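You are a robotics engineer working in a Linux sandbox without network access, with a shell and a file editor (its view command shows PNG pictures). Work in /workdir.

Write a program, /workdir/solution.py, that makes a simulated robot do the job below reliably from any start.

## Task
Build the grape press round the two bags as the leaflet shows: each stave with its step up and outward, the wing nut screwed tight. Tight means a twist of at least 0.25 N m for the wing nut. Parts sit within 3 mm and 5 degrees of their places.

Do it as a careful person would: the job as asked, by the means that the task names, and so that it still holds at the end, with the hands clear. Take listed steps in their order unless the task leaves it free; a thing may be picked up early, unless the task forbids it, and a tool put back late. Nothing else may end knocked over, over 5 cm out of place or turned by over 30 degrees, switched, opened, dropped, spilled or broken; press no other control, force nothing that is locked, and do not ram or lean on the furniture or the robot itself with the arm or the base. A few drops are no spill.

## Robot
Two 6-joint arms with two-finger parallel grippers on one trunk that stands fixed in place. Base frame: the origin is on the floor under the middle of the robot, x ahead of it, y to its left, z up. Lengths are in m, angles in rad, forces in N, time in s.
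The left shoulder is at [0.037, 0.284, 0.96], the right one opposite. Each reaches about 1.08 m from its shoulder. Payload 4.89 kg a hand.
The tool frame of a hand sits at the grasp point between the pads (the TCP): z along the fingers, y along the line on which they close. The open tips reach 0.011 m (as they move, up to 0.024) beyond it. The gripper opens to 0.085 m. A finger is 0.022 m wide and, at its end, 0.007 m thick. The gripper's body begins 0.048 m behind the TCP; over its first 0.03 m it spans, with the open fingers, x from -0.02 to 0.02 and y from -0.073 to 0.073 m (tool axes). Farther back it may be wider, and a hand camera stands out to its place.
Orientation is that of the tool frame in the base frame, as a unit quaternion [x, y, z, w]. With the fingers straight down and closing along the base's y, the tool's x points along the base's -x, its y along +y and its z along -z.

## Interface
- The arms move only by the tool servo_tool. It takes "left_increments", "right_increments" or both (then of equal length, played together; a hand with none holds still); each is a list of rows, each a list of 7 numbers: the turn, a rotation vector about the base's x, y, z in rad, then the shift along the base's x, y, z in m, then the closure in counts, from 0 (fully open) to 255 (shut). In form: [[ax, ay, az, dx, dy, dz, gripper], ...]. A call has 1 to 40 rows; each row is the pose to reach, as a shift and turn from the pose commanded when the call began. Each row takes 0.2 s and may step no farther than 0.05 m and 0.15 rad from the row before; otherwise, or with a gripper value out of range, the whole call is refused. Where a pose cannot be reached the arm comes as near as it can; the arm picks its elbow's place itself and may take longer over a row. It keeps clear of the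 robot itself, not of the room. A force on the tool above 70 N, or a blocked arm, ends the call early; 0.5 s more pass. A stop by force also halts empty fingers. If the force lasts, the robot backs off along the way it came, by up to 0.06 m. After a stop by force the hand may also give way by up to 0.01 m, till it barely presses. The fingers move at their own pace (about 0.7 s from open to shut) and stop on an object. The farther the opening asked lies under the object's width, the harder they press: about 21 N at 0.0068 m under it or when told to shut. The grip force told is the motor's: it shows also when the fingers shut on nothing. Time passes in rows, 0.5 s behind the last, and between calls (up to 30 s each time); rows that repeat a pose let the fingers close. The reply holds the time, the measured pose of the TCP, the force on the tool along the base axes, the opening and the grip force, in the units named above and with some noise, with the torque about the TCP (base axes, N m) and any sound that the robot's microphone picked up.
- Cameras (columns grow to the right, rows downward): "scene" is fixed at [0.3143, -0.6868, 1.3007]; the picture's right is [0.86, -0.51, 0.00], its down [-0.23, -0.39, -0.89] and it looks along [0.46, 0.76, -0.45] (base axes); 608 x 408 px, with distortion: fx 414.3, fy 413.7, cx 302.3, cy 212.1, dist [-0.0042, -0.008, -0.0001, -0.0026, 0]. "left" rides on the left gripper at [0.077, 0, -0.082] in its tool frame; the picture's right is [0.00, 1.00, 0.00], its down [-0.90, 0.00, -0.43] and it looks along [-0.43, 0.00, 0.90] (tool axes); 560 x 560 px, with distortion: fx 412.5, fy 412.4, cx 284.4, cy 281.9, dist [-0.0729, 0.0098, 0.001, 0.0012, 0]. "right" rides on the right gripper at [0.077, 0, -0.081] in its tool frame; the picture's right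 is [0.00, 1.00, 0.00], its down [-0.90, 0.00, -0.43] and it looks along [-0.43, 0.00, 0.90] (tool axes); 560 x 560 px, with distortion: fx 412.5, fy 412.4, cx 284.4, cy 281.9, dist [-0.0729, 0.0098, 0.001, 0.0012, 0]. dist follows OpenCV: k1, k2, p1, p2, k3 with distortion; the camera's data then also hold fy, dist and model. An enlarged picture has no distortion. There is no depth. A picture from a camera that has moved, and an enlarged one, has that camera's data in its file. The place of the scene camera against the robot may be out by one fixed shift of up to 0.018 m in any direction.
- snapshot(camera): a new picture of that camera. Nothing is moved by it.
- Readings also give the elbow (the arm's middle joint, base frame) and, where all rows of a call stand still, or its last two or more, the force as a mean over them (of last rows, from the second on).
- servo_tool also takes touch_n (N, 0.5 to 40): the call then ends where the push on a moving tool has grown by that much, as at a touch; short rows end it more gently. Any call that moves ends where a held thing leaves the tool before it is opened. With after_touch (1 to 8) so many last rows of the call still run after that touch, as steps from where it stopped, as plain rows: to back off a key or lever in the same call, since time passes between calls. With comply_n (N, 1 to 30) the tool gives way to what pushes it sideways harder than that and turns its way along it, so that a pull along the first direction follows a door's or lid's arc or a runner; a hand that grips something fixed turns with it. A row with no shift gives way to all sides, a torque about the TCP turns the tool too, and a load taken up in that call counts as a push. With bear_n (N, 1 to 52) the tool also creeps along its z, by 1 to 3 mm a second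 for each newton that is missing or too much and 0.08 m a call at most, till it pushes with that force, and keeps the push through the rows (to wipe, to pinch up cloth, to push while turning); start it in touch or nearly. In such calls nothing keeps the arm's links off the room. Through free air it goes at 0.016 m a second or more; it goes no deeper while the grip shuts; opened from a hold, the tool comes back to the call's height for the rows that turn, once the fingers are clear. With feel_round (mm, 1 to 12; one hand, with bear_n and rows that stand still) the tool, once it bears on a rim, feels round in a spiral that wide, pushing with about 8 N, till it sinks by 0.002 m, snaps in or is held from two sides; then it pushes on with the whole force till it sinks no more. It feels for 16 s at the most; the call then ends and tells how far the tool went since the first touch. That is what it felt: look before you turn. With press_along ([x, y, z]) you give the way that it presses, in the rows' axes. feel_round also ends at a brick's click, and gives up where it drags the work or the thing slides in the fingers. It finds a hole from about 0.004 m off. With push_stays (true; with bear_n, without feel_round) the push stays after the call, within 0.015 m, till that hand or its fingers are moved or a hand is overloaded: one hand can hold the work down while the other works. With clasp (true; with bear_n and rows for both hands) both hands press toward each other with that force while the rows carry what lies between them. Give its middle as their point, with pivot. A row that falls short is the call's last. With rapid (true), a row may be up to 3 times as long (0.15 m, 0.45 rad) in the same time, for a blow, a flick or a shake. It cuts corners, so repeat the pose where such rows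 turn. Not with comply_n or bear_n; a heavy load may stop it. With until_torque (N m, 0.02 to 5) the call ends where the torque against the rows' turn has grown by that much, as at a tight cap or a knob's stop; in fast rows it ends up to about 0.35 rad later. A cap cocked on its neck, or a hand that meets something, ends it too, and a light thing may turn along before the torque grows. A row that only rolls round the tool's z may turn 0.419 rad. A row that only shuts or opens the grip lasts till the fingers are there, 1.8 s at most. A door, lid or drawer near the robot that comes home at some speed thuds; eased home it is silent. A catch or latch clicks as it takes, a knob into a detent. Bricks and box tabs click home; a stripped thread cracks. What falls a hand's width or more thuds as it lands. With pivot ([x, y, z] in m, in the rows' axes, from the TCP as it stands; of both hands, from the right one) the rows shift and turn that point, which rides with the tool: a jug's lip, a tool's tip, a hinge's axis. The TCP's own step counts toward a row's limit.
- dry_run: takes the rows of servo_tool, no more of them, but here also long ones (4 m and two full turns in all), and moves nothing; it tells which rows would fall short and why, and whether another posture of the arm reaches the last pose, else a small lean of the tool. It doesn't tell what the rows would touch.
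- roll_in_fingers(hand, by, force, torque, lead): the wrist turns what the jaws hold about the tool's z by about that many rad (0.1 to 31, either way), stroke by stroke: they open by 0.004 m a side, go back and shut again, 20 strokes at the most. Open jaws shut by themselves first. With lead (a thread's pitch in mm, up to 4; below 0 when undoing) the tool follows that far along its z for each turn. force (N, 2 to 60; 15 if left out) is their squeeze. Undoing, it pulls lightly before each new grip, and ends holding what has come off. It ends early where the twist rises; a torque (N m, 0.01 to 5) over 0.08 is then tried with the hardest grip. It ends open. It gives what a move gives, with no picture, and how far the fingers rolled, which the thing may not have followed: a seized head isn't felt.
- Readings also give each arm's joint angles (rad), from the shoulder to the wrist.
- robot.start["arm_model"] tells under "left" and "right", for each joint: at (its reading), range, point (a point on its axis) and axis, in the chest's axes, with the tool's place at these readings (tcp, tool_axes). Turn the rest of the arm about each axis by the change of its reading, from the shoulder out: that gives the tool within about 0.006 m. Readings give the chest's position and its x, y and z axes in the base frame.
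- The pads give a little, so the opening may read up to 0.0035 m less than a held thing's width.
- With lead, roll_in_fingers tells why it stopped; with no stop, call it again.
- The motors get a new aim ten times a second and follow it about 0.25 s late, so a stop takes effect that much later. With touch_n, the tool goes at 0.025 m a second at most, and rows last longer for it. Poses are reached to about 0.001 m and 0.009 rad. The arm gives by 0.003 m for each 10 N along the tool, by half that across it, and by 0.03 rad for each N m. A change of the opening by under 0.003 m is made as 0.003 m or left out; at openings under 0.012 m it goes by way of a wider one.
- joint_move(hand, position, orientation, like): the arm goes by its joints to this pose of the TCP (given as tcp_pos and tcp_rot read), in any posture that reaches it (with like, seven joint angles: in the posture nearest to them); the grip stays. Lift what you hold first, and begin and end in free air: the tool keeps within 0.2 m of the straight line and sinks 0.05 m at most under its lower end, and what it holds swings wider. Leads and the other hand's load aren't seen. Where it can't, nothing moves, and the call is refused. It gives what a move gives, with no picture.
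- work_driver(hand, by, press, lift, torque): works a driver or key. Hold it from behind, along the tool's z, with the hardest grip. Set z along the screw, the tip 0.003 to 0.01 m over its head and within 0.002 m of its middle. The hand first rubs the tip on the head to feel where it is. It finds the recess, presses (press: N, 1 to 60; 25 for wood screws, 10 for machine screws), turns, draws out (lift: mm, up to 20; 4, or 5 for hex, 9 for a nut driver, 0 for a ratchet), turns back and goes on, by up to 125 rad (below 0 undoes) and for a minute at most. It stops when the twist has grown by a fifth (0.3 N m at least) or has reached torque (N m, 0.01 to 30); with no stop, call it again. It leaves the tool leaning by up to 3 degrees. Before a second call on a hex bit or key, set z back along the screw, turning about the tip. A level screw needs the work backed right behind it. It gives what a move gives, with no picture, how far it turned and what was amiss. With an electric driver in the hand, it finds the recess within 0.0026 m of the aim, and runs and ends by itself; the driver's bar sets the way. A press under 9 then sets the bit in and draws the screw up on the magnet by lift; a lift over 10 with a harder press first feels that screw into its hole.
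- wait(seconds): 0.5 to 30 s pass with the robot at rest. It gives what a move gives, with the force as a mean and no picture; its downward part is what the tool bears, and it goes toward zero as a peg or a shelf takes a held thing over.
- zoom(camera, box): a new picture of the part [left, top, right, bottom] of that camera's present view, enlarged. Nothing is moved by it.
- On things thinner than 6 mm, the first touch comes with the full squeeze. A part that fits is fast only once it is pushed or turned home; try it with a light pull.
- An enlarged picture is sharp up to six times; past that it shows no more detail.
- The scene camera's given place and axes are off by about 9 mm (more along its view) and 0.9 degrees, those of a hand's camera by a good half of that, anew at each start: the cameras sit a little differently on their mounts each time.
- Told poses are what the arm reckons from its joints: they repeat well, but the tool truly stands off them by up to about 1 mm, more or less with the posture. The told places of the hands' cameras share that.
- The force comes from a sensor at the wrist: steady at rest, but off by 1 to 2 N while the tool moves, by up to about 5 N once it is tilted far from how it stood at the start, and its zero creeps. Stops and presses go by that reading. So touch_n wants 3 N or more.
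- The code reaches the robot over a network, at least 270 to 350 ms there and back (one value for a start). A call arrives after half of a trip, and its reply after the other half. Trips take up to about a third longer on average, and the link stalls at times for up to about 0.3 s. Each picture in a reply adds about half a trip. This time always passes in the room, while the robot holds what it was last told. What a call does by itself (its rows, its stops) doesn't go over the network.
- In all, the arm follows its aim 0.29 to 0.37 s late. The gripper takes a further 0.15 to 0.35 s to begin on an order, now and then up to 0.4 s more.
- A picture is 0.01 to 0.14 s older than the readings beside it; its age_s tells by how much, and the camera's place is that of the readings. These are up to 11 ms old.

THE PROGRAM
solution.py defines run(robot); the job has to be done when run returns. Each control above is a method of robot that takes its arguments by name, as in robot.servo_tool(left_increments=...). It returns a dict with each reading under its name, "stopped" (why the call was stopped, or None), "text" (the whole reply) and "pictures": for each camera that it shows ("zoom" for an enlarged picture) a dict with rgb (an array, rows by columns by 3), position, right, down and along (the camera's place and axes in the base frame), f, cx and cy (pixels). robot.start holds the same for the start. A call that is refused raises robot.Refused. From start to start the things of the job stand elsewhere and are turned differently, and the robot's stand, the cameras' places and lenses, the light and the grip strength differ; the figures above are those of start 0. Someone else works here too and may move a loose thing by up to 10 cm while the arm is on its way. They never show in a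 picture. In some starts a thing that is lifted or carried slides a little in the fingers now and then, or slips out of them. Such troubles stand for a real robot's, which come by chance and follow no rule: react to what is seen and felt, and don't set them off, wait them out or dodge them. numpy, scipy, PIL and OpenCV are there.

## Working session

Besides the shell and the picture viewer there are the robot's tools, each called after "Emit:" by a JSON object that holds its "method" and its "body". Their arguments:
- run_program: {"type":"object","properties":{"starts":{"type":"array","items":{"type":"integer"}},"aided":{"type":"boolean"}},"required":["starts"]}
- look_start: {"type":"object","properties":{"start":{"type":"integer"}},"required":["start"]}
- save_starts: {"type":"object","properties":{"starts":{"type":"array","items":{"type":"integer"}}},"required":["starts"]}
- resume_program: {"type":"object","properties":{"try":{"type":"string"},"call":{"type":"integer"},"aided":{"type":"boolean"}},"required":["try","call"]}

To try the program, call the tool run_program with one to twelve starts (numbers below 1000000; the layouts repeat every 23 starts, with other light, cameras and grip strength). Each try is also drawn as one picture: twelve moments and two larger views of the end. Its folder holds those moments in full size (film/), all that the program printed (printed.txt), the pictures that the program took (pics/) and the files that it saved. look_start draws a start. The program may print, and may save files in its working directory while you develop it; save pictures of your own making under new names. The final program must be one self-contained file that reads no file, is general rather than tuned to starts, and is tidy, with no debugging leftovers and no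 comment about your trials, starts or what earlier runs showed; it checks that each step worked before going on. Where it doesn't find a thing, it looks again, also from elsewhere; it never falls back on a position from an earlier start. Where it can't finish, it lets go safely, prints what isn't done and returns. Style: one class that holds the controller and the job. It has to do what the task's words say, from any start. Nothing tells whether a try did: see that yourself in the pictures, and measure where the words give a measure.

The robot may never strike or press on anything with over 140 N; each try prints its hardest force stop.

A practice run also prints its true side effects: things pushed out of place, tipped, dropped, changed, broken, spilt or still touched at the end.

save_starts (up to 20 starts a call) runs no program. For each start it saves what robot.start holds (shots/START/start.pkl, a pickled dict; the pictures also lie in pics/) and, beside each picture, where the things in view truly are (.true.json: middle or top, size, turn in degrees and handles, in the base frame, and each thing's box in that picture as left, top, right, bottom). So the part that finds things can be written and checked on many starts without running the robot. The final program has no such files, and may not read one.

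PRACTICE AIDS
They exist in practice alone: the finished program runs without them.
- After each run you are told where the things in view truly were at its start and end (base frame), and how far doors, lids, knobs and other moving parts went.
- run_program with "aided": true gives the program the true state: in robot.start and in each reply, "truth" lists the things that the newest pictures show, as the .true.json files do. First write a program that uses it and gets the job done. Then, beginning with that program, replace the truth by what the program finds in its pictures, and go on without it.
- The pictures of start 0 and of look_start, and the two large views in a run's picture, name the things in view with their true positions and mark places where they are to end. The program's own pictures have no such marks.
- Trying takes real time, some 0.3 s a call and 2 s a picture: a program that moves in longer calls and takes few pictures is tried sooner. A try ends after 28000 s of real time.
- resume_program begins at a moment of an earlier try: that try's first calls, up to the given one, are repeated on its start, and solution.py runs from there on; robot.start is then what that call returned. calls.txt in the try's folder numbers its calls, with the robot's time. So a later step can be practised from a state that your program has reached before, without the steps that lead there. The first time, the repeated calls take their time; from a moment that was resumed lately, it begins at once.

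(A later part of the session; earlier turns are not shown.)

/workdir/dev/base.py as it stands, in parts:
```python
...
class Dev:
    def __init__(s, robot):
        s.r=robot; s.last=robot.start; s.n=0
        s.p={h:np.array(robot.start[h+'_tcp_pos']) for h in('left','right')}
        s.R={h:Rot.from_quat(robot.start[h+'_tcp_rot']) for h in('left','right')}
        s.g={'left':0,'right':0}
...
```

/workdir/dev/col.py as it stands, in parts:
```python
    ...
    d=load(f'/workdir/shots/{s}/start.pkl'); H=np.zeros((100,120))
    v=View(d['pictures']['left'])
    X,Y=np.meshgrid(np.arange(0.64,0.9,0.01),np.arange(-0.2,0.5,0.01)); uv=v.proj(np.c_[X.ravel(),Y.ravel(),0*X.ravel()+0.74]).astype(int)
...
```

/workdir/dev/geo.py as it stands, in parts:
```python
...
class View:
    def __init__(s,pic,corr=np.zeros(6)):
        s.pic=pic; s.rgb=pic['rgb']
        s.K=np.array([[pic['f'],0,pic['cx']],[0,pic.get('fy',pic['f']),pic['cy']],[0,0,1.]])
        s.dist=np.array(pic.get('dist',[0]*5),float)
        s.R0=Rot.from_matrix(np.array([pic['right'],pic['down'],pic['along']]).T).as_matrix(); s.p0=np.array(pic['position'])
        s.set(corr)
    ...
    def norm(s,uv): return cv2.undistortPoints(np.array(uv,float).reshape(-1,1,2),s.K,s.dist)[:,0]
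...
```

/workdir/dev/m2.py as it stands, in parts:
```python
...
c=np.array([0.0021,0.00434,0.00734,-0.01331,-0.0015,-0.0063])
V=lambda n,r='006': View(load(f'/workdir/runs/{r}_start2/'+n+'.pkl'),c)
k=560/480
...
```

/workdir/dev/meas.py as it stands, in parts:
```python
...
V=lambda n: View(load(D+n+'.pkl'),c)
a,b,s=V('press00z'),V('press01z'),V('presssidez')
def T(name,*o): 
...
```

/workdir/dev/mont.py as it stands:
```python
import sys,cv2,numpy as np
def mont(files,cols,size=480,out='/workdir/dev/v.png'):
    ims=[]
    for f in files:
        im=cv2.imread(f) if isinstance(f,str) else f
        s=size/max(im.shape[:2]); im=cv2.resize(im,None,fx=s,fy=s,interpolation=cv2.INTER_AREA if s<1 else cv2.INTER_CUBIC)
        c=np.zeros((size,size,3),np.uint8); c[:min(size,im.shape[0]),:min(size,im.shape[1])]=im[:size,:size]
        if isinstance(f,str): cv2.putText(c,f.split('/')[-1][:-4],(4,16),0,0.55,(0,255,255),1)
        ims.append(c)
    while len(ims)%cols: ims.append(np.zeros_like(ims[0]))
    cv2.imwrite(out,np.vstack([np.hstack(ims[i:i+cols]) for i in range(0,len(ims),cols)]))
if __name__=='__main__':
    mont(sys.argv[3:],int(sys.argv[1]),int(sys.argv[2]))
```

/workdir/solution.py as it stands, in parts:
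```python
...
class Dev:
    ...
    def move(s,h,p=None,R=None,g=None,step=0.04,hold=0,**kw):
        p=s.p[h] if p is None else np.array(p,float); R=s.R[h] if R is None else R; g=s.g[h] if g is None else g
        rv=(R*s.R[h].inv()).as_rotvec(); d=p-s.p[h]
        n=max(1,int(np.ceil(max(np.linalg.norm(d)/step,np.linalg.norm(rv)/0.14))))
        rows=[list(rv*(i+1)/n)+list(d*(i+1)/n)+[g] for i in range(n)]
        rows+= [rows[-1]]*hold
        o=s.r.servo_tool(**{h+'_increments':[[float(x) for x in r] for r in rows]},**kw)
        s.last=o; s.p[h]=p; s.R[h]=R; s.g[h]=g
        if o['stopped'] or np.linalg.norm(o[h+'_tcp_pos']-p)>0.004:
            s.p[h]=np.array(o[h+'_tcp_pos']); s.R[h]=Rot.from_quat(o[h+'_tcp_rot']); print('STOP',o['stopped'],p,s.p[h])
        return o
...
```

View /workdir/dev/v.png

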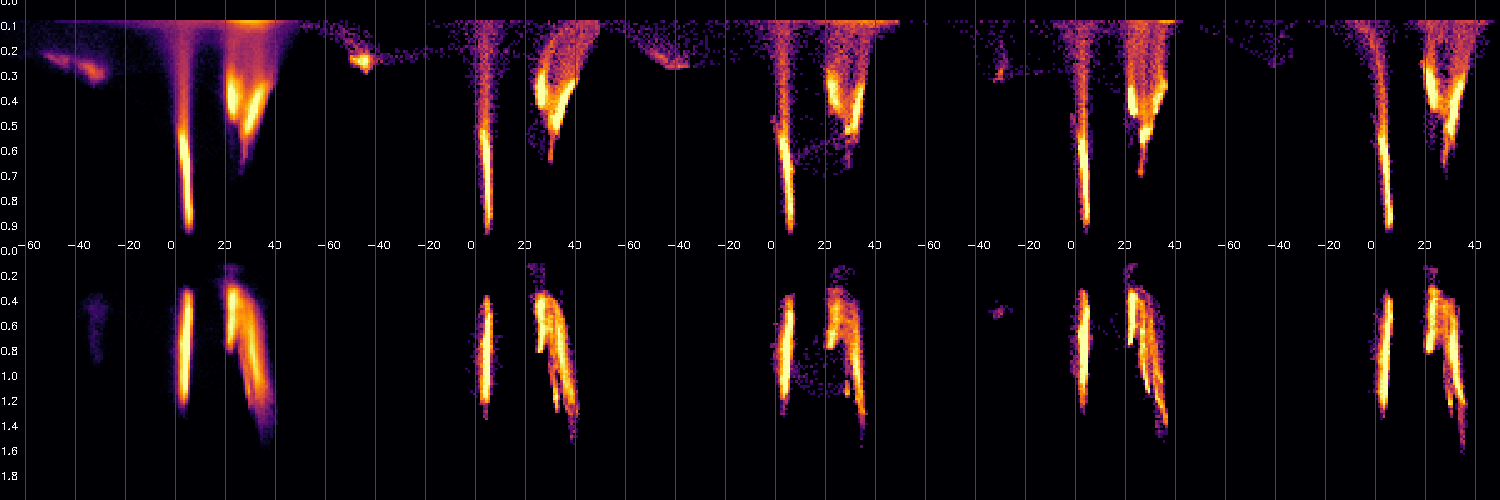

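```bash
mkdir -p /workdir/src; cd /workdir/src; cat > 00_head.py <<'E'
"""Builds the grape press: bags, staves, hoop, boards, block and wing nut, in the leaflet's order.

Every part is known as a set of convex pieces. These serve to find it in the hand cameras'
pictures (colour first, then its outline), to plan grips that are in reach and clear of the rest,
and to see how it sits in the fingers and in the press. Poses are 4 x 4 matrices in the base frame.
"""
from types import SimpleNamespace as Record

import cv2
import numpy as np
from numpy.linalg import inv, norm
from scipy.optimize import least_squares, linear_sum_assignment
from scipy.spatial.transform import Rotation

HANDS = ("left", "right")
TABLE = 0.74                          # height of the table top
AREA = (0.58, 1.16, -0.66, 0.78)      # where parts may lie: x from, x to, y from, y to

# The press, from the table up; its x axis points away from the spout.
FLOOR = 0.030
RING_TOP = 0.0535
SPINDLE_TOP = 0.181
SOCKET_RADIUS = 0.061
STAVE_PITCH = 0.036                   # between the slots of a rack
RACK_FLOOR = 0.006
THREAD_PITCH = 0.004

COLOUR = {"press": "red", "nut": "red", "bag": "purple", "hoop": "black",
          "stave": "wood", "board": "wood", "block": "wood", "rack": "wood"}


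class GrapePress:
E
cat > 10_geometry.py <<'E'
    # ------------------------------------------------------------------ geometry

    @staticmethod
    def pose(at=(0, 0, 0), yaw=0.0, turn=None):
        """A pose from a position and a yaw, or a rotation vector."""
        T = np.eye(4)
        T[:3, :3] = cv2.Rodrigues(np.array((0, 0, yaw) if turn is None else turn, float))[0]
        T[:3, 3] = at
        return T

    @staticmethod
    def put(T, points):
        return np.asarray(points, float) @ T[:3, :3].T + T[:3, 3]

    @staticmethod
    def turn_of(T):
        return Rotation.from_matrix(T[:3, :3]).as_rotvec()

    @staticmethod
    def yaw_of(T):
        return np.arctan2(T[1, 0], T[0, 0])

    @staticmethod
    def wrap(angle):
        return (angle + np.pi) % (2 * np.pi) - np.pi

    @staticmethod
    def prism(outline, low, high):
        """Corners of an upright prism, from measures in mm."""
        return np.array([(x, y, z) for z in (low, high) for x, y in outline]) / 1000

    @classmethod
    def box(cls, xs, ys, zs):
        return cls.prism([(x, y) for x in xs for y in ys], *zs)

    @staticmethod
    def arc(radius, corners, half=np.pi):
        angles = np.linspace(-half, half, corners + 1)
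        return np.c_[radius * np.cos(angles), radius * np.sin(angles)]

    @classmethod
    def part_shapes(cls):
        """Convex pieces of each kind of thing. Bags and boards have their origin on the press's axis."""
        prism, box, arc = cls.prism, cls.box, cls.arc

        def segment(radius, flat):
            return arc(radius, 16, np.arccos(flat / radius))

        inner, outer = arc(64, 36), arc(67, 36)
        spout = prism(arc(6.5, 12), -122, -90)[:, [2, 0, 1]] + (0, 0, 0.034)
        feet = [cls.put(cls.pose(yaw=k * 2 * np.pi / 3), box((70, 126), (-12, 12), (0, 4))) for k in range(3)]
        return {
            "press": [np.r_[prism(arc(96, 48), 29, 47.4), prism(arc(90, 48), 24, 29)],
                      cls.put(cls.pose(yaw=np.pi / 12), prism(arc(72, 12), 30, RING_TOP * 1000)),
                      prism(arc(7, 12), 30, SPINDLE_TOP * 1000), spout] + feet,
            "bag": [np.r_[prism(segment(49.5, 9.5), 2, 58), prism(segment(44, 12), 0, 65)]],
            "stave": [box((-5, 5), (-12.5, 12.5), (0, 84)),
                      np.r_[box((-5, 1), (-12.5, 12.5), (84, 103)), box((-5, -2), (-12.5, 12.5), (103, 108))]],
            "rack": [box((-21, 21), (-103, 103), (0, 24))],
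            "hoop": [prism(np.r_[inner[k:k + 2], outer[k:k + 2]], 0, 16) for k in range(36)]
                    + [box((-6, 6), (side * 66, side * 90), (0, 16)) for side in (-1, 1)],
            "board": [prism(segment(54, 9), 0, 12), box((18, 30), (-30, 30), (12, 28))],
            "block": [prism(arc(28, 32), 0, 28)],
            "nut": [prism(arc(20, 24), 0, 4.5), prism(arc(14, 24), 4.5, 25)]
                   + [box((-4, 4), (side * 13, side * 28.5), (9.5, 32.5)) for side in (-1, 1)],
        }

    @staticmethod
    def tip(width):
        """How far the finger tips reach beyond the tool's centre point at this opening."""
        return np.sqrt(0.0575 ** 2 - (width / 2 - 0.0055) ** 2) - 0.033

    @classmethod
    def hand_shape(cls, width):
        """Convex pieces of the hand at this opening, in the tool frame; the two pads come first."""
        box, y, z = cls.box, width * 500, cls.tip(width) * 1000
        elbow_y, elbow_z = np.interp(y, (0, 20, 42.5), (56, 62, 63)), np.interp(y, (0, 20, 42.5), (-63, -74, -87))
        knuckle = box((-14.5, 14.5), (y + 1, y + 14), (z - 50, z - 38))
        joint = box((-14.5, 14.5), (y + 19, y + 31), (z - 57, z - 45))
        finger = [box((-11, 11), (y, y + 8), (z - 38, z)),
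                  np.r_[box((-8, 8), (y + 7, y + 13), (z - 38, z - 5)), knuckle, joint],
                  np.r_[knuckle, box((-19.5, 19.5), (7, 20), (-84, -62))],
                  np.r_[joint, box((-14, 14), (elbow_y - 24, elbow_y + 7), (elbow_z - 7, elbow_z + 6))]]
        return [piece * (1, side, 1) for piece in finger for side in (1, -1)] + [
            np.r_[box((-18, 18), (-23, 23), (-60, -48)), box((-21, 21), (-44, 44), (-105, -76))],
            cls.prism(cls.arc(41, 12), -200, -92), cls.prism(cls.arc(62, 12), -300, -185),
            box((-57, -28), (-18, 18), (-130, -88)), box((35, 102), (-16, 16), (-130, -84))]

E
cat > 30_pictures.py <<'E'
    # ------------------------------------------------------------------ pictures

    def look(self, hand):
        view = self.view_of(hand, self.robot.snapshot(camera=hand)["pictures"][hand])
        self.tool[hand] = view.tool
        return view

    def view_of(self, hand, picture):
        """A picture without its distortion, with the camera's told pose and the hand's outline in it."""
        focus = np.array([picture["f"], picture.get("fy", picture["f"])])
        middle = np.array([picture["cx"], picture["cy"]])
        K = np.array([[focus[0], 0, middle[0]], [0, focus[1], middle[1]], [0, 0, 1]])
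        size = picture["rgb"].shape[1::-1]
        maps = cv2.initUndistortRectifyMap(K, np.array(picture.get("dist", [0] * 5), float), None, K, size, cv2.CV_32FC1)
        rgb = cv2.remap(picture["rgb"].astype(np.float32), *maps, cv2.INTER_CUBIC, borderMode=cv2.BORDER_REPLICATE)
        told = self.told_camera(picture)
        view = Record(hand=hand, rgb=cv2.GaussianBlur(rgb, (0, 0), 0.6), focus=focus, middle=middle, told=told,
                      tool=told @ inv(self.mount[hand]), colours=None)
        fingers = [self.put(view.tool, piece) for piece in self.hand_shape(self.width[hand])[:6]]
        rim = 5 if hand in self.calibrated else 45
        view.hidden = cv2.dilate(self.render(view, fingers), np.ones((rim, rim), np.uint8)) > 0
        return view

    @staticmethod
    def told_camera(picture):
        T = np.eye(4)
        axes = np.array([picture["right"], picture["down"], picture["along"]]).T
        T[:3, :3], T[:3, 3] = Rotation.from_matrix(axes).as_matrix(), picture["position"]
        return T

    def camera(self, view):
        return view.told @ self.mount_error[view.hand]

    def project(self, view, points):
        camera = self.camera(view)
        local = (np.asarray(points) - camera[:3, 3]) @ camera[:3, :3]
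        return local[..., :2] / np.maximum(local[..., 2:], 0.01) * view.focus + view.middle

    def render(self, view, pieces):
        mask = np.zeros(view.rgb.shape[:2], np.uint8)
        for piece in pieces:
            corners = np.clip(self.project(view, piece), -5000, 5000).astype(np.float32)
            cv2.fillConvexPoly(mask, np.round(cv2.convexHull(corners) * 16).astype(np.int32), 1, shift=4)
        return mask

    @staticmethod
    def sample(image, pixels, outside=0):
        """The image's values at an array of pixel positions."""
        at = pixels.astype(np.float32).reshape(len(pixels), -1, 2)
        values = cv2.remap(image, at, None, cv2.INTER_LINEAR, borderMode=cv2.BORDER_CONSTANT, borderValue=outside)
        return values.reshape(pixels.shape[:-1] + image.shape[2:])

    def in_sight(self, view, pixels):
        return self.sample(view.hidden.astype(np.float32), pixels, outside=1) < 0.01

    def table_grid(self, area, step, height):
        x, y = np.meshgrid(np.arange(area[0], area[1], step), np.arange(area[2], area[3], step), indexing="ij")
        return np.dstack([x, y, np.full_like(x, TABLE + height)])

    def balance(self, views):
        """Takes the table's colour in these views of one camera as that camera's grey."""
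        grid = self.table_grid((0.66, 1.0, -0.5, 0.6), 0.01, 0).reshape(-1, 3)
        pixels = [self.project(view, grid) for view in views]
        colours = np.vstack([self.sample(v.rgb, p[self.in_sight(v, p)]) for v, p in zip(views, pixels)])
        self.grey[views[0].hand] = np.median(colours, axis=0).astype(np.float32)

    def colours(self, view):
        """How much each pixel looks like each material, from 0 to 1."""
        if view.colours is None:
            balanced = cv2.GaussianBlur(view.rgb, (0, 0), 0.7) / self.grey[view.hand]
            hue, saturation, value = cv2.split(cv2.cvtColor(np.maximum(balanced, 1e-3), cv2.COLOR_RGB2HSV))
            hue = np.where(hue > 180, hue - 360, hue)

            def rise(x, low, high):
                return np.clip((x - low) / (high - low), 0, 1)

            strong = rise(saturation * value, 0.025, 0.05)
            wood = strong * rise(hue, 9, 15) * rise(hue, 58, 48) * rise(saturation, 0.12, 0.26)
            view.colours = {
                "red": strong * rise(hue, -16, -8) * rise(hue, 15, 10) * rise(saturation, 0.2, 0.42),
                "purple": strong * rise(hue, -85, -70) * rise(hue, -10, -18) * rise(saturation, 0.07, 0.16),
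                "black": rise(value, 0.68, 0.48) * rise(saturation * value, 0.11, 0.06),
                "wood": wood, "dark wood": wood * rise(value, 0.95, 0.75) * rise(hue, 31, 27)}
        return view.colours

    # ------------------------------------------------------------------ fitting shapes to pictures

    def outline(self, view, pieces, T):
        """Points on a shape's outline in this view (in its own frame), and the outward normals there."""
        points, normals = [], []
        for piece in pieces:
            pixels = self.project(view, self.put(T, piece))
            a = cv2.convexHull(pixels.astype(np.float32), returnPoints=False)[:, 0]
            b = np.roll(a, -1)
            along = pixels[b] - pixels[a]
            length = norm(along, axis=1)
            ends = np.cumsum(length)
            marks = np.linspace(0, ends[-1], int(np.clip(ends[-1] / 3, 4, 400)), endpoint=False) + 0.5
            edge = np.minimum(np.searchsorted(ends, marks), len(a) - 1)
            left = ((ends[edge] - marks) / np.maximum(length[edge], 1e-6))[:, None]
            points.append(piece[a[edge]] * left + piece[b[edge]] * (1 - left))
            normals.append(along[edge][:, ::-1] * (1, -1) / np.maximum(length[edge], 1e-6)[:, None])
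        points, normals = np.vstack(points), np.vstack(normals)
        pixels = self.project(view, self.put(T, points))
        body = self.render(view, [self.put(T, piece) for piece in pieces]).astype(np.float32)
        keep = (self.sample(body, pixels + 2.5 * normals) < 0.3) & self.in_sight(view, pixels)
        return points[keep], normals[keep]

    def edges(self, view, pixels, normals, span, colour=None):
        """The likeliest edge along each normal: where it lies and how far it can be trusted, from 0 to 1."""
        steps = np.arange(-span - 2.5, span + 2.6, 0.5)
        line = pixels[:, None] + normals[:, None] * steps[:, None]
        profile = self.sample(view.rgb, line) / self.grey[view.hand]
        strength = norm(profile[:, 4:] - profile[:, :-4], axis=2)[:, 2:-2]
        score = np.sqrt(strength[:, 1:-1]) * np.exp(-0.5 * (steps[5:-5] / span) ** 2)
        score *= (strength[:, 1:-1] >= strength[:, 2:]) & (strength[:, 1:-1] > strength[:, :-2])
        score *= self.in_sight(view, line[:, 10:]) & self.in_sight(view, line[:, :-10])
        fits = np.ones_like(score)
        if colour:
            likeness = self.sample(self.colours(view)[colour], line)
            fits = likeness[:, 1:-9] * (1 - 0.7 * likeness[:, 10:])
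        rows, best = np.arange(len(pixels)), np.argmax(score * fits, axis=1)
        before, peak, after = (strength[rows, best + k] for k in range(3))
        offset = steps[5 + best] + 0.25 * np.clip((after - before) / (2 * peak - before - after + 1e-6), -1, 1)
        trust = np.clip(peak / 0.1 - 0.3, 0, 1) * np.sqrt(fits[rows, best]) * (score[rows, best] > 0)
        return pixels + normals * offset[:, None], trust

    def fit(self, views, kind, T, spread, spans=(12, 6, 3, 2), pieces=None):
        """Moves a shape until its outline lies on the pictures' edges.

        spread tells how far it may be off: shifts along its own axes, then turns about them, round its
        middle. Returns the pose, and the share of the outline in sight that then lies on an edge.
        """
        pieces = self.shapes[kind] if pieces is None else pieces
        middle = self.pose(np.vstack(pieces).mean(axis=0))
        start, change, support = T @ middle, np.zeros(6), 0.0
        for span in spans:
            seen = []
            for view in views:
                points, normals = self.outline(view, pieces, T)
                if len(points):
                    found, trust = self.edges(view, self.project(view, self.put(T, points)), normals, span, COLOUR[kind])
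                    seen.append((view, points - middle[:3, 3], normals, found, trust))
            if sum(len(item[1]) for item in seen) < 15:
                return T, 0.0

            def misses(c):
                moved = start @ self.pose(c[:3], turn=c[3:])
                return np.concatenate([((self.project(v, self.put(moved, p)) - q) * n).sum(axis=1)
                                       for v, p, n, q, _ in seen])

            trust, prior = np.concatenate([item[4] for item in seen]), np.diag(1 / np.square(spread))
            miss = misses(change)
            slopes = np.array([(misses(change + 1e-5 * axis) - miss) / 1e-5 for axis in np.eye(6)]).T
            step = np.zeros(6)
            for scale in (span, span / 2, span / 4, span / 4):
                weighted = slopes.T * (trust / (1 + ((miss + slopes @ step) / scale) ** 2) / max(1.5, span / 2) ** 2)
                step = -np.linalg.solve(weighted @ slopes + prior, weighted @ miss + prior @ change)
            change += step
            T = start @ self.pose(change[:3], turn=change[3:]) @ inv(middle)
            support = np.mean((trust > 0.25) & (abs(misses(change)) < 1.5))
        return T, support

E
cat > ../dev/lib.py <<'E'
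import glob,pickle,numpy as np,cv2,sys,os
def source(): return ''.join(open(f).read() for f in sorted(glob.glob('/workdir/src/[0-9]*.py')))
ns={}; exec(compile(source(),'sol','exec'),ns); globals().update(ns)
np.set_printoptions(precision=4,suppress=True,linewidth=170)
def load(f): return pickle.load(open(f,'rb'))
def bare(start):
    g=GrapePress.__new__(GrapePress); g.shapes=g.part_shapes(); g.mount={}; g.mount_error={h:np.eye(4) for h in HANDS}; g.calibrated=set(); g.grey={}; g.width={h:0.085 for h in HANDS}
    for h in HANDS:
        T=g.pose(start[h+'_tcp_pos'],turn=Rotation.from_quat(start[h+'_tcp_rot']).as_rotvec()); g.mount[h]=inv(T)@g.told_camera(start['pictures'][h])
        g.balance([g.view_of(h,start['pictures'][h])])
    return g
def draw(g,v,items,scale=1,im=None):
    im=cv2.resize(np.clip(v.rgb,0,255).astype(np.uint8)[...,::-1],None,fx=scale,fy=scale,interpolation=cv2.INTER_CUBIC) if im is None else im
    for kind,T in items:
        P,n=g.outline(v,g.shapes[kind] if isinstance(kind,str) else kind,T)
        for u in g.project(v,g.put(T,P)): cv2.circle(im,tuple(np.round(((u+0.5)*scale-0.5)*16).astype(int)),10,(0,255,0),-1,cv2.LINE_AA,4)
    return im
E
cat > ../dev/dims.py <<'E'
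from lib import *
from mont import mont
g=bare(load('/workdir/shots/2/start.pkl'))
c=np.array([0.0021,0.00434,0.00734,-0.01331,-0.0015,-0.0063]); g.mount_error['left']=g.pose(c[:3],turn=c[3:]); g.calibrated.add('left')
def V(n,r='006',h='left'):
    return g.view_of(h,load(f'/workdir/runs/{r}_start2/'+n+'.pkl'))
flat=[.02,.02,1e-5,1e-5,1e-5,.3]
ims=[]
P=g.pose((0.78978,0.04985,0.74))
for v in (V('pressside','005'),V('press03'),V('press05','005')):
    im=draw(g,v,[('press',P)],2); im[cv2.resize(v.hidden.astype(np.uint8),None,fx=2,fy=2)>0,2]=150
    u=g.project(v,[P[:3,3]+[0,0,0.05]])[0]*2; x,y=int(np.clip(u[0]-320,0,480)),int(np.clip(u[1]-320,0,480)); ims.append(im[y:y+640,x:x+640])
def free(views,kind,T,mk,d0):
    T,s=g.fit(views,kind,T,flat,(20,12,6,3)); d=np.array(d0,float)
    for span in (8,5,3,3):
        obs=[]; A=np.vstack(mk(d))
        for v in views:
            Pn,n=g.outline(v,mk(d),T); q,w=g.edges(v,g.project(v,g.put(T,Pn)),n,span,COLOUR[kind])
            # barycentric link to the two nearest-collinear vertices
            dv=[]
            for j in range(len(d)):
                e=d.copy(); e[j]+=0.01; P2=(np.vstack(mk(e))-A)/0.01
                k=np.argsort(norm(Pn[:,None]-A[None],axis=2),axis=1)[:,0]; dv.append(P2[k])
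            obs.append((v,Pn,n,q,w,np.array(dv)))
        def res(x):
            T2=T@g.pose((x[0],x[1],0),x[2]); return np.concatenate([((g.project(v,g.put(T2,Pn+np.tensordot(x[3:],dv,1)))-q)*n).sum(1)*w for v,Pn,n,q,w,dv in obs]+[x[3:]*0.1,x[2:3]])
        x=least_squares(res,np.zeros(3+len(d)),loss='cauchy',f_scale=span/4,x_scale=[.001,.001,.01]+[1]*len(d)).x
        d+=x[3:]; T=T@g.pose((x[0],x[1],0),x[2])
    print(kind,T[:3,3],np.degrees(g.yaw_of(T)),np.round(d,2),g.fit(views,kind,T,flat,(2,),mk(d))[1]); return T,mk(d)
pr,box,arc=g.prism,g.box,g.arc
vs=[V('hoop1z'),V('hoop2z'),V('hoop0z','005'),V('hoop1z','005')]
T,sh=free(vs,'hoop',g.pose((0.93,0.44,0.74),np.radians(39)),lambda d:[pr(np.r_[arc(d[0],36)[k:k+2],arc(d[1],36)[k:k+2]],0,d[2]) for k in range(36)]+[box((-d[3],d[3]),(s*66,s*d[4]),(d[5],d[6])) for s in(-1,1)],[64,67,16,6,90,0,16])
ims.append(draw(g,vs[0],[(sh,T)]))
vs=[V('block1z'),V('block0','005'),V('block1','005'),V('press03'),V('pressside','005')]
T,sh=free(vs,'block',g.pose((0.92,0.215,0.74)),lambda d:[pr(arc(d[0],32),0,d[1])],[28,28]); ims.append(draw(g,vs[0],[(sh,T)]))
vs=[V('nut0z'),V('nut1z'),V('nut2z')]
T,sh=free(vs,'nut',g.pose((0.698,0.296,0.74),1.55),lambda d:[pr(arc(d[0],24),0,d[1]),pr(arc(d[2],24),4,d[3])]+[box((-d[4],d[4]),(s*13,s*d[5]),(d[6],d[7])) for s in(-1,1)],[20,4.5,14,25,4,28.5,9.5,32.5]); ims.append(draw(g,vs[2],[(sh,T)]))
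vs=[V('stave0','005'),V('stave1','005'),V('stave2','005'),V('nut0','005')]
def rack(d): return [box((-d[0],d[0]),(-d[1],d[1]),(0,d[2]))]+[g.put(g.pose((0,(k-2.5)*0.036,0.006),np.pi/2),p) for k in range(6) for p in g.shapes['stave']]
T,sh=free(vs,'rack',g.pose((0.775,0.325,0.74)),rack,[21,103,24]); ims.append(draw(g,vs[2],[(sh,T)]))
vs=[V('stave2','005'),V('press07','005'),V('press08','005'),V('press02','005'),V('nut2','005')]
mont(ims,4,480)
E
cd ../dev; rm -f v.png; python3 dims.py
```

```text
hoop [0.9295 0.4401 0.74  ] 39.29030846446046 [64.18 66.55 15.15  5.77 89.5   0.57 14.41] 0.929017417022675
block [0.9227 0.2179 0.74  ] -7.949560844502647 [28.89 29.83] 0.927536231884058
nut [0.6976 0.2963 0.74  ] 87.84463933240046 [20.12  4.55 13.91 25.76  3.73 28.27  9.91 32.5 ] 0.7471358428805237
rack [0.7742 0.3247 0.74  ] -0.06028532519421072 [ 21.12 104.57  25.41] 0.9410187667560321
```

View /workdir/dev/v.png

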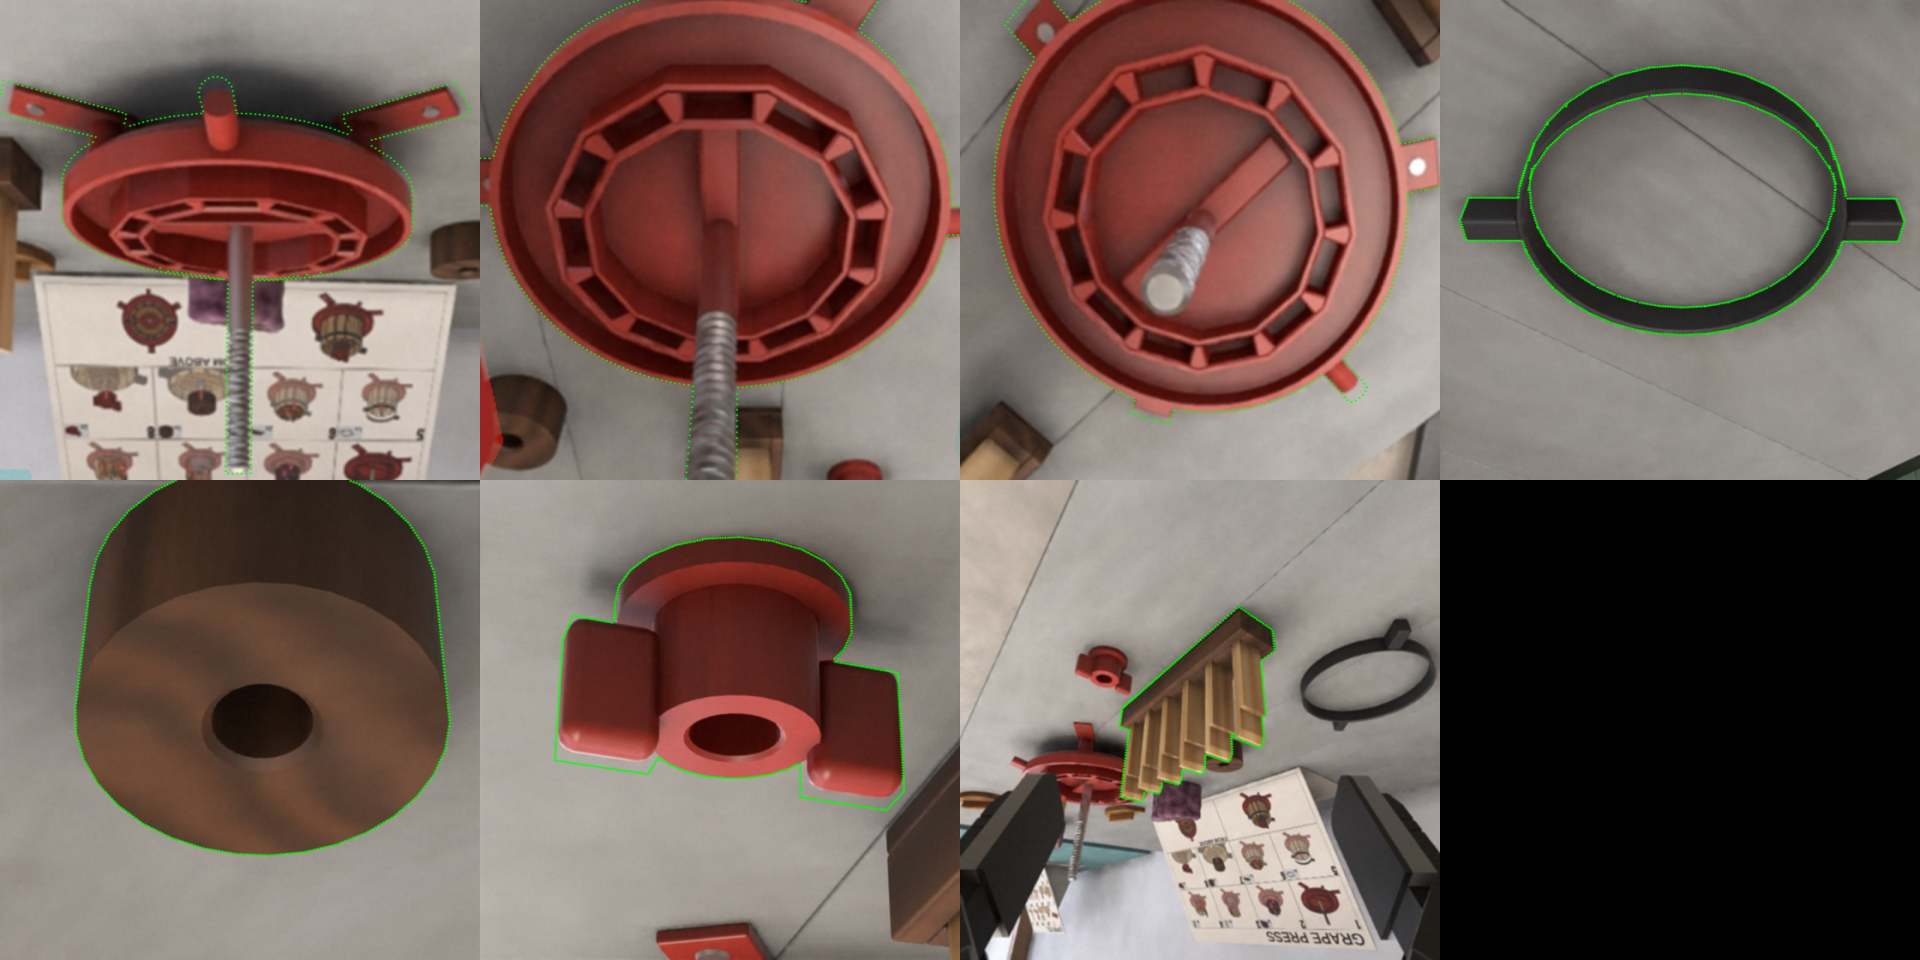

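```bash
cd /workdir/src; python3 - <<'E'
s=open('10_geometry.py').read()
s=s.replace('prism(arc(6.5, 12), -122, -90)[:, [2, 0, 1]] + (0, 0, 0.034)','prism(arc(6, 12), -117, -90)[:, [2, 0, 1]] + (0, 0, 0.035)')
s=s.replace('box((70, 126), (-12, 12), (0, 4))','box((70, 122), (-11, 11), (0, 4))')
s=s.replace('prism(arc(96, 48), 29, 47.4), prism(arc(90, 48), 24, 29)','prism(arc(96, 48), 32, 47.4), prism(arc(90, 48), 27, 32)')
s=s.replace('box((-21, 21), (-103, 103), (0, 24))','box((-21, 21), (-104.7, 104.7), (0, 25.5))')
s=s.replace('arc(64, 36), arc(67, 36)','arc(64.2, 36), arc(66.7, 36)').replace('outer[k:k + 2]], 0, 16)','outer[k:k + 2]], 0, 15.5)').replace('box((-6, 6), (side * 66, side * 90), (0, 16))','box((-5.8, 5.8), (side * 66, side * 89.6), (0.5, 15))')
s=s.replace('prism(arc(28, 32), 0, 28)','prism(arc(29, 32), 0, 30)')
s=s.replace('''prism(arc(20, 24), 0, 4.5), prism(arc(14, 24), 4.5, 25)]
                   + [box((-4, 4), (side * 13, side * 28.5), (9.5, 32.5)) for side in (-1, 1)],''','''prism(arc(20, 24), 0, 4.7), prism(arc(14, 24), 4.7, 26)] + [wing, wing * (1, -1, 1)],''')
s=s.replace('''        feet = [''','''        wing = np.r_[box((-4, 4), (15, 26.5), (12, 30.5)), box((-2, 2), (13, 29), (12, 30.5)),
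                     box((-2, 2), (15, 26.5), (9.5, 33))]
        feet = [''')
open('10_geometry.py','w').write(s)
s=open('00_head.py').read()
s=s.replace('''COLOUR =''','''TRAVEL = TABLE + SPINDLE_TOP + 0.014  # nothing that travels hangs lower than this
FULL_REACH = 0.808                    # from shoulder to wrist, with the elbow still a little bent
FULL_ROLL = 2.95                      # of the last joint, either way
OPEN = 0.085

COLOUR =''')
open('00_head.py','w').write(s)
E
cat > 05_init.py <<'E'
    def __init__(self, robot):
        self.robot = robot
        self.shapes = self.part_shapes()
        self.tool, self.width, self.reading = {}, {}, None
        self.note(robot.start)
        self.opening = dict.fromkeys(HANDS, OPEN)           # as ordered
        self.held = dict.fromkeys(HANDS)                    # the part in a hand, and its pose in the tool frame
        self.shoulder = {hand: np.add(robot.start["chest position"], robot.start["arm_model"][hand]["point"][0])
                         for hand in HANDS}
        self.mount = {hand: inv(self.tool[hand]) @ self.told_camera(robot.start["pictures"][hand]) for hand in HANDS}
        self.mount_error = {hand: np.eye(4) for hand in HANDS}
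        self.calibrated = set()
        self.grey = {}
        self.press = {}                                     # its pose as each arm reckons it
        self.things = []                                    # all else on the table

E
cat > 20_arm.py <<'E'
    # ------------------------------------------------------------------ the arms

    def note(self, reading):
        self.reading = reading
        for hand in HANDS:
            turn = Rotation.from_quat(reading[hand + "_tcp_rot"]).as_rotvec()
            self.tool[hand] = self.pose(reading[hand + "_tcp_pos"], turn=turn)
            self.width[hand] = max(reading[hand + "_width"], 0.0)
        return reading

    @classmethod
    def tool_pose(cls, at, yaw=0.0, lean=(0, 0)):
        """Fingers down and the camera on the robot's side, turned by yaw, then leant by a level rotation vector."""
        return cls.pose(at, turn=(*lean, 0)) @ cls.pose(yaw=yaw) @ np.diag([-1.0, 1, -1, 1])

    def posture(self, hand, T):
        """The distance from shoulder to wrist and the last joint's roll that a tool pose takes, and the arm's heading."""
        axis = T[..., :3, 2]
        wrist = T[..., :3, 3] - 0.242 * axis - self.shoulder[hand]
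        aside = np.arcsin(0.134 / np.maximum(norm(wrist[..., :2], axis=-1), 0.2))
        heading = np.arctan2(wrist[..., 1], wrist[..., 0]) + (aside if hand == "left" else -aside)
        ahead = np.stack([np.cos(heading), np.sin(heading), 0 * heading], axis=-1)
        link = np.cross(axis, np.cross((0, 0, 1), ahead))
        link /= norm(link, axis=-1, keepdims=True)
        wrist = wrist - 0.1 * link
        roll = np.arctan2((link * T[..., :3, 1]).sum(-1), -(link * T[..., :3, 0]).sum(-1))
        return np.hypot((wrist * ahead).sum(-1), wrist[..., 2]), roll, heading

    def reaches(self, hand, T, spare=0.0):
        stretch, roll, _ = self.posture(hand, T)
        return (stretch < FULL_REACH - spare) & (abs(roll) < FULL_ROLL)

    def lowest(self, hand):
        """Points in the tool frame that may hang lowest: the pads, the camera and what is held."""
        pieces = self.hand_shape(self.width[hand])
        points = pieces[:4] + pieces[-2:]
        if self.held[hand]:
            points.append(self.put(self.held[hand].seat, np.vstack(self.shapes[self.held[hand].part.kind])))
        return np.vstack(points)

    def within_reach(self, hand, T, points):
        """The pose, leant away from the shoulder about its lowest point as far as the arm's length asks."""
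        leant = T
        for angle in np.arange(0.01, 0.8, 0.01):
            stretch, _, heading = self.posture(hand, leant)
            if stretch <= FULL_REACH:
                break
            hanging = self.put(T, points)
            foot = hanging[hanging[:, 2] < hanging[:, 2].min() + 0.004].mean(axis=0)
            leant = self.pose(foot, turn=angle * np.array([np.sin(heading), -np.cos(heading), 0])) @ self.pose(-foot) @ T
            leant[2, 3] += max(0, hanging[:, 2].min() - self.put(leant, points)[:, 2].min() - 0.002)
        return leant

    def raised(self, hand, T, level=TRAVEL):
        """The pose moved up, where need be, till nothing on the hand hangs below that level."""
        return self.pose((0, 0, max(0, level - self.put(T, self.lowest(hand))[:, 2].min()))) @ T

    def way(self, hand, goals, step, turn):
        """Poses from the present one through the goals, the wrist rolling within its range."""
        def numbers(T):
            swing = np.cross((0, 0, -1), T[:3, 2])
            lean = swing * np.arccos(np.clip(-T[2, 2], -1, 1)) / max(norm(swing), 1e-9)
            yaw = self.yaw_of(self.pose(turn=-lean) @ T @ np.diag([-1.0, 1, -1, 1]))
            _, roll, heading = self.posture(hand, T)
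            return np.r_[T[:3, 3], heading + roll + self.wrap(yaw - heading - roll), lean[:2]]

        poses, points, here = [], self.lowest(hand), numbers(self.tool[hand])
        for goal in goals:
            there = numbers(goal)
            count = int(max(norm((there - here)[:3]) / step, norm((there - here)[3:]) / turn)) + 1
            for v in np.linspace(here, there, count + 1)[1:]:
                poses.append(self.within_reach(hand, self.tool_pose(v[:3], v[3], v[4:]), points))
            here = there
        return poses

    def play(self, ways, **options):
        """Runs the hands through their poses, together; a number among them sets a new opening."""
        longest = (0.14, 0.42) if options.get("rapid") else (0.048, 0.145)
        ways = {hand: list(way) for hand, way in ways.items()}
        while any(ways.values()):
            rows = {}
            for hand, way in ways.items():
                start, last, rows[hand] = self.tool[hand], np.zeros(6), []
                while way and len(rows[hand]) < 36:
                    goal = way.pop(0)
                    if np.isscalar(goal):
                        self.opening[hand], row = goal, last
                    else:
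                        turn = self.turn_of(goal @ inv(start))
                        other = turn * (1 - 2 * np.pi / max(norm(turn), 1e-9))
                        row = np.r_[min(turn, other, key=lambda t: norm(t - last[:3])), goal[:3, 3] - start[:3, 3]]
                    count = int(max(norm((row - last)[3:]) / longest[0], norm((row - last)[:3]) / longest[1])) + 1
                    rows[hand] += [[*map(float, r), self.closure(hand)] for r in np.linspace(last, row, count + 1)[1:]]
                    last = row
                    if norm(last[:3]) > 3.6:
                        break
            length = max(map(len, rows.values()))
            increments = {hand + "_increments": r + r[-1:] * (length - len(r)) for hand, r in rows.items() if r}
            if self.note(self.robot.servo_tool(**increments, **options))["stopped"]:
                break
        return self.reading["stopped"]

    def closure(self, hand):
        return int(round(255 * (1 - np.clip(self.opening[hand], 0, OPEN) / OPEN)))

    def route(self, hand, goal):
        """Up, across above everything and down to the goal, slowing down at the end."""
        corners = [self.raised(hand, self.tool[hand]), self.raised(hand, goal), goal]
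        poses = self.way(hand, corners[:1], 0.04, 0.3) + self.way(hand, corners, 0.06, 0.3)
        return poses

    def travel(self, goals):
        """Brings hands to these poses by a way that clears the things on the table."""
        ways = {}
        for hand, goal in goals.items():
            corners = [self.raised(hand, self.tool[hand]), self.raised(hand, goal), goal]
            ways[hand] = self.way(hand, corners, 0.055, 0.3)
            ways[hand].append(ways[hand][-1])
        return self.play(ways, rapid=True)

    def parked(self, hand):
        return self.tool_pose((0.52, 0.40 if hand == "left" else -0.40, 1.10))

E
python3 - <<'E'
s=open('/workdir/src/20_arm.py').read()
a=s.index('    def route('); b=s.index('    def travel(')
open('/workdir/src/20_arm.py','w').write(s[:a]+s[b:])
E
cat > 40_finding.py <<'E'
    # ------------------------------------------------------------------ finding things

    def footprints(self, views, colour, levels, area, step):
        """A map of where something of this colour may stand that reaches through both levels."""
        total, count = 0, 0
        for view in views:
            layers = [self.project(view, self.table_grid(area, step, level)) for level in levels]
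            seen = self.in_sight(view, layers[0]) & self.in_sight(view, layers[1])
            total += seen * np.minimum(*(self.sample(self.colours(view)[colour], layer) for layer in layers))
            count += seen
        return (total / np.maximum(count, 1)).astype(np.float32)

    def detect(self, views, kind, area=AREA, rest=None, colour=None, step=0.002):
        """Poses at which a thing of this kind, lying as given, matches a coloured patch; the best first."""
        rest = np.eye(4) if rest is None else rest
        pieces = [self.put(rest, piece) for piece in self.shapes[kind]]
        corners = np.vstack(pieces)
        levels = (0.032, 0.046) if kind == "press" else corners[:, 2].max() * np.array([0.15, 0.6])
        middle = np.r_[(corners.min(axis=0) + corners.max(axis=0))[:2] / 2, 0]
        half = int(norm((corners - middle)[:, :2], axis=1).max() / step) + 7
        stamps = []
        for yaw in np.arange(0, 2 * np.pi, np.pi / 24):
            turned = self.pose(yaw=yaw) @ self.pose(-middle)
            fine = np.zeros((4 * half + 2,) * 2, np.uint8)
            for piece in pieces:
                cells = (self.put(turned, piece)[:, 1::-1] / step + half) * 2 + 0.5
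                cv2.fillConvexPoly(fine, np.round(cv2.convexHull(cells.astype(np.float32)) * 16).astype(np.int32), 1, shift=4)
            inside = cv2.resize(fine.astype(np.float32), None, fx=0.5, fy=0.5, interpolation=cv2.INTER_AREA)
            band = abs(cv2.distanceTransform((inside < 0.5).astype(np.uint8), cv2.DIST_L2, 3) - 3.5) < 2
            stamps.append((turned, (inside / inside.sum() - 0.8 * band / band.sum()).astype(np.float32)))
        field = self.footprints(views, colour or COLOUR[kind], levels, area, step)
        padded = np.pad(field, half)
        count, _, stats, _ = cv2.connectedComponentsWithStats(cv2.dilate((field > 0.35).astype(np.uint8), np.ones((5, 5))))
        found = []
        for left, top, width, height, cells in stats[1:count]:
            if cells < 0.5 * inside.sum():
                continue
            patch = padded[top:top + height + 2 * half, left:left + width + 2 * half]
            scores = np.array([cv2.matchTemplate(patch, stamp, cv2.TM_CCORR) for _, stamp in stamps])
            for _ in range(3):
                k, i, j = np.unravel_index(np.argmax(scores), scores.shape)
                if scores[k, i, j] > 0.25:
                    at = (area[0] + (top + i) * step, area[2] + (left + j) * step, TABLE)
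                    found.append((scores[k, i, j], self.pose(at) @ stamps[k][0] @ rest))
                scores[:, max(i - 15, 0):i + 16, max(j - 15, 0):j + 16] = 0
        return sorted(found, key=lambda item: -item[0])

    @staticmethod
    def socket_rims():
        """Points on the inner and outer top edges of the ring of sockets, and the edges' directions."""
        angles, along = np.repeat(np.arange(12) * np.pi / 6, 7), np.tile(np.linspace(-0.012, 0.012, 7), 12)
        out = np.c_[np.cos(angles), np.sin(angles), 0 * angles]
        tangents = np.cross((0, 0, 1), out)
        points = [out * radius + tangents * along[:, None] + (0, 0, RING_TOP) for radius in (0.0526, 0.0695)]
        return np.vstack(points), np.vstack([tangents] * 2)

    def calibrate(self, hand, views, press):
        """Finds how the hand's camera really sits, and the press with it, from views with different turns."""
        rims, tangents = self.socket_rims()
        spread = np.array([0.008] * 3 + [0.015] * 3 + [0.05, 0.05, 0.3])
        guess = np.zeros(9)

        def adopt(x):
            self.mount_error[hand] = self.pose(x[:3], turn=x[3:6])
            return press @ self.pose((x[6], x[7], 0), x[8])

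        for span in (36, 20, 10, 5, 3, 2, 1.5, 1.5):
            T, seen = adopt(guess), []
            for view in views:
                points, normals = self.outline(view, self.shapes["press"], T)
                seen.append((view, points, normals,
                             *self.edges(view, self.project(view, self.put(T, points)), normals, span, "red")))
                if span < 3:
                    pixels = self.project(view, self.put(T, rims))
                    along = self.project(view, self.put(T, rims + 1e-3 * tangents)) - pixels
                    normals = along[:, ::-1] * (1, -1) / norm(along, axis=1, keepdims=True)
                    seen.append((view, rims, normals, *self.edges(view, pixels, normals, span)))

            def misses(x):
                moved = adopt(x)
                return np.concatenate([((self.project(v, self.put(moved, p)) - q) * n).sum(axis=1) * trust
                                       for v, p, n, q, trust in seen] + [0.5 * x / spread])

            solved = least_squares(misses, guess, loss="cauchy", f_scale=span / 4, x_scale=spread, max_nfev=12)
            guess = solved.x
        self.press[hand] = adopt(guess)
        trusted = np.concatenate([item[4] for item in seen]) > 0.25
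        return np.mean(trusted & (abs(solved.fun[:-9]) < 1))

    def facing(self, point, yaw, height, back=0.02):
        """A tool pose, its fingers at that height, from which the camera has the point well in view."""
        ahead = np.array([np.cos(yaw), np.sin(yaw), 0])
        return self.tool_pose(np.r_[point[:2], height] - back * ahead, yaw)

    def survey(self, shift=0.0):
        """Pictures of the whole table from above."""
        views = []
        for left, right in ((0.20, -0.11), (0.52, -0.42)):
            self.travel({"left": self.tool_pose((0.73 + shift, left + shift, 1.13)),
                         "right": self.tool_pose((0.73 + shift, right + shift, 1.13))})
            views += [self.look(hand) for hand in HANDS]
        return views

    def find_press(self, views):
        """Finds the press, and calibrates both cameras on it."""
        found = self.detect(views, "press")
        if not found or found[0][0] < 0.5:
            return False
        press = found[0][1]
        for hand, other, side in (("right", "left", 1), ("left", "right", -1)):
            own = [view for view in views if view.hand == hand
                   and norm(view.tool[:2, 3] - press[:2, 3]) < 0.45]
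            for yaw, height in ((-1.2, 1.0), (0.35, 0.955), (1.95, 0.97)):
                self.travel({hand: self.facing(press[:3, 3], side * yaw, height), other: self.parked(other)})
                own.append(self.look(hand))
            if self.calibrate(hand, own, press) < 0.4:
                return False
            self.calibrated.add(hand)
            press = self.press[hand]
        return True

E
cat > ../dev/hooks.py <<'E'


import pickle, time
np.set_printoptions(precision=4, suppress=True, linewidth=170)
class Dev(GrapePress):
    shots = 0
    def view_of(self, hand, picture):
        v = GrapePress.view_of(self, hand, picture)
        v.n = Dev.shots; Dev.shots += 1
        pickle.dump(dict(hand=hand, pic=picture, width=self.width[hand], tag=getattr(self, 'tag', ''),
                         held=self.held[hand] and (self.held[hand].part.kind, self.held[hand].seat), err=self.mount_error, press=self.press, grey=self.grey,
                         things=[(t.kind, t.pose) for t in self.things]), open('v%03d.pkl' % v.n, 'wb'))
        return v
    def zoom(self, hand, target, half, name):
        v = Record(hand=hand, told=self.tool[hand] @ self.mount[hand], focus=np.array([412, 412]), middle=np.array([282, 282]))
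        u = self.project(v, [target])[0]; w = 412 * half / norm(v.told[:3, 3] - target)
        pic = self.robot.zoom(camera=hand, box=[int(b) for b in (u[0] - w, u[1] - w, u[0] + w, u[1] + w)])['pictures']['zoom']
        pickle.dump(dict(hand=hand, pic=pic, width=self.width[hand], err=self.mount_error, press=self.press, grey=self.grey), open(name + '.pkl', 'wb'))
        cv2.imwrite(name + '.png', pic['rgb'][..., ::-1])
E
cat > ../dev/mk.sh <<'E'
#!/bin/bash
# mk.sh [tail.py] : builds solution.py from the sources, with the practice hooks if a tail is named
cd /workdir
if [ -n "$1" ]; then cat src/[0-8]*.py dev/hooks.py dev/$1 > solution.py; else cat src/[0-9]*.py > solution.py; fi
python3 -m py_compile solution.py && wc -l solution.py
E
chmod +x ../dev/mk.sh
cat > ../dev/t_survey.py <<'E'

def run(robot):
    t0=time.time(); g = Dev(robot)
    for h in HANDS:
        print(h, g.posture(h, g.tool[h]), robot.start[h+'_joint angles'])
    views = [g.view_of(h, robot.start['pictures'][h]) for h in HANDS] + g.survey()
    for h in HANDS: g.balance([v for v in views if v.hand == h])
    print('survey', g.reading['time_s'], time.time()-t0)
    print(g.find_press(views))
    for h in HANDS:
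        print(h, g.mount_error[h][:3,3], g.turn_of(g.mount_error[h]), g.press[h][:3,3], g.yaw_of(g.press[h]))
    pickle.dump((g.mount_error,g.press,g.grey),open('cal.pkl','wb'))
    print('done', g.reading['time_s'], time.time()-t0, time.process_time(), time.strftime('%X'))
E
cat > ../dev/off1.py <<'E'
from lib import *
import time
for s in range(20):
    st=load(f'/workdir/shots/{s}/start.pkl'); g=bare(st); g.shoulder={h:np.add(st["chest position"], st["arm_model"][h]["point"][0]) for h in HANDS}
    vs=[g.view_of(h,st['pictures'][h]) for h in HANDS]; t=time.time()
    f=g.detect(vs,'press'); T=f[0][1]
    print(s,round(f[0][0],2),T[:2,3],round(np.degrees(g.yaw_of(T))),[round(norm(T[:2,3]-g.shoulder[h][:2]),3) for h in HANDS],round(time.time()-t,2))
for h in HANDS: print(g.posture(h,g.pose(st[h+'_tcp_pos'],turn=Rotation.from_quat(st[h+'_tcp_rot']).as_rotvec())),st[h+'_joint angles'])
T=g.tool_pose((0.7,0.1,1),1.0); print(g.posture('left',T))
E
cd ../dev; python3 off1.py; ./mk.sh t_survey.py
```

```text
0 0.85 [0.7825 0.148 ] 180 [np.float64(0.772), np.float64(0.919)] 0.18
1 0.71 [0.7875 0.0577] 7 [np.float64(0.813), np.float64(0.87)] 0.13
2 0.75 [0.7735 0.052 ] 127 [np.float64(0.803), np.float64(0.856)] 0.14
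3 0.86 [0.7927 0.1498] 60 [np.float64(0.781), np.float64(0.928)] 0.13
4 0.84 [0.7825 0.094 ] 180 [np.float64(0.793), np.float64(0.887)] 0.13
5 0.71 [0.799  0.1523] -113 [np.float64(0.786), np.float64(0.935)] 0.14
6 0.74 [ 0.8027 -0.0458] -60 [np.float64(0.877), np.float64(0.832)] 0.13
7 0.87 [0.7846 0.0556] 105 [np.float64(0.811), np.float64(0.867)] 0.14
8 0.73 [0.7835 0.0497] 7 [np.float64(0.813), np.float64(0.863)] 0.13
9 0.81 [0.7967 0.0402] -60 [np.float64(0.829), np.float64(0.869)] 0.14
10 0.86 [0.789  0.1043] -113 [np.float64(0.794), np.float64(0.898)] 0.15
11 0.66 [0.7755 0.0597] 7 [np.float64(0.801), np.float64(0.862)] 0.14
12 0.76 [0.789  0.0463] -113 [np.float64(0.819), np.float64(0.865)] 0.13
13 0.61 [0.7818 0.0622] 135 [np.float64(0.805), np.float64(0.868)] 0.14
14 0.85 [0.7885 0.1543] -173 [np.float64(0.775), np.float64(0.928)] 0.13
15 0.53 [0.7835 0.1697] 7 [np.float64(0.766), np.float64(0.933)] 0.13
16 0.53 [ 0.7848 -0.0018] -60 [np.float64(0.838), np.float64(0.837)] 0.13
17 0.77 [0.8005 0.048 ] 180 [np.float64(0.829), np.float64(0.876)] 0.13
18 0.65 [0.7795 0.06  ] 0 [np.float64(0.805), np.float64(0.865)] 0.13
19 0.83 [0.7915 0.0517] 7 [np.float64(0.819), np.float64(0.87)] 0.14
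(np.float64(0.6126653883478997), np.float64(-0.35589866160766936), np.float64(-0.35589866160766936)) [0.356, -0.035, 0.0, 1.447, 1.412, 1.571, 0.356]
(np.float64(0.5565089841715667), np.float64(-0.07413672411781225), np.float64(-0.07413672411781225)) [-0.073, -0.222, 0.0, 1.644, 1.424, 1.571, -0.073]
(np.float64(0.6656596625228743), np.float64(-1.2754015729253962), np.float64(-0.27540157292539635))
575 solution.py
```

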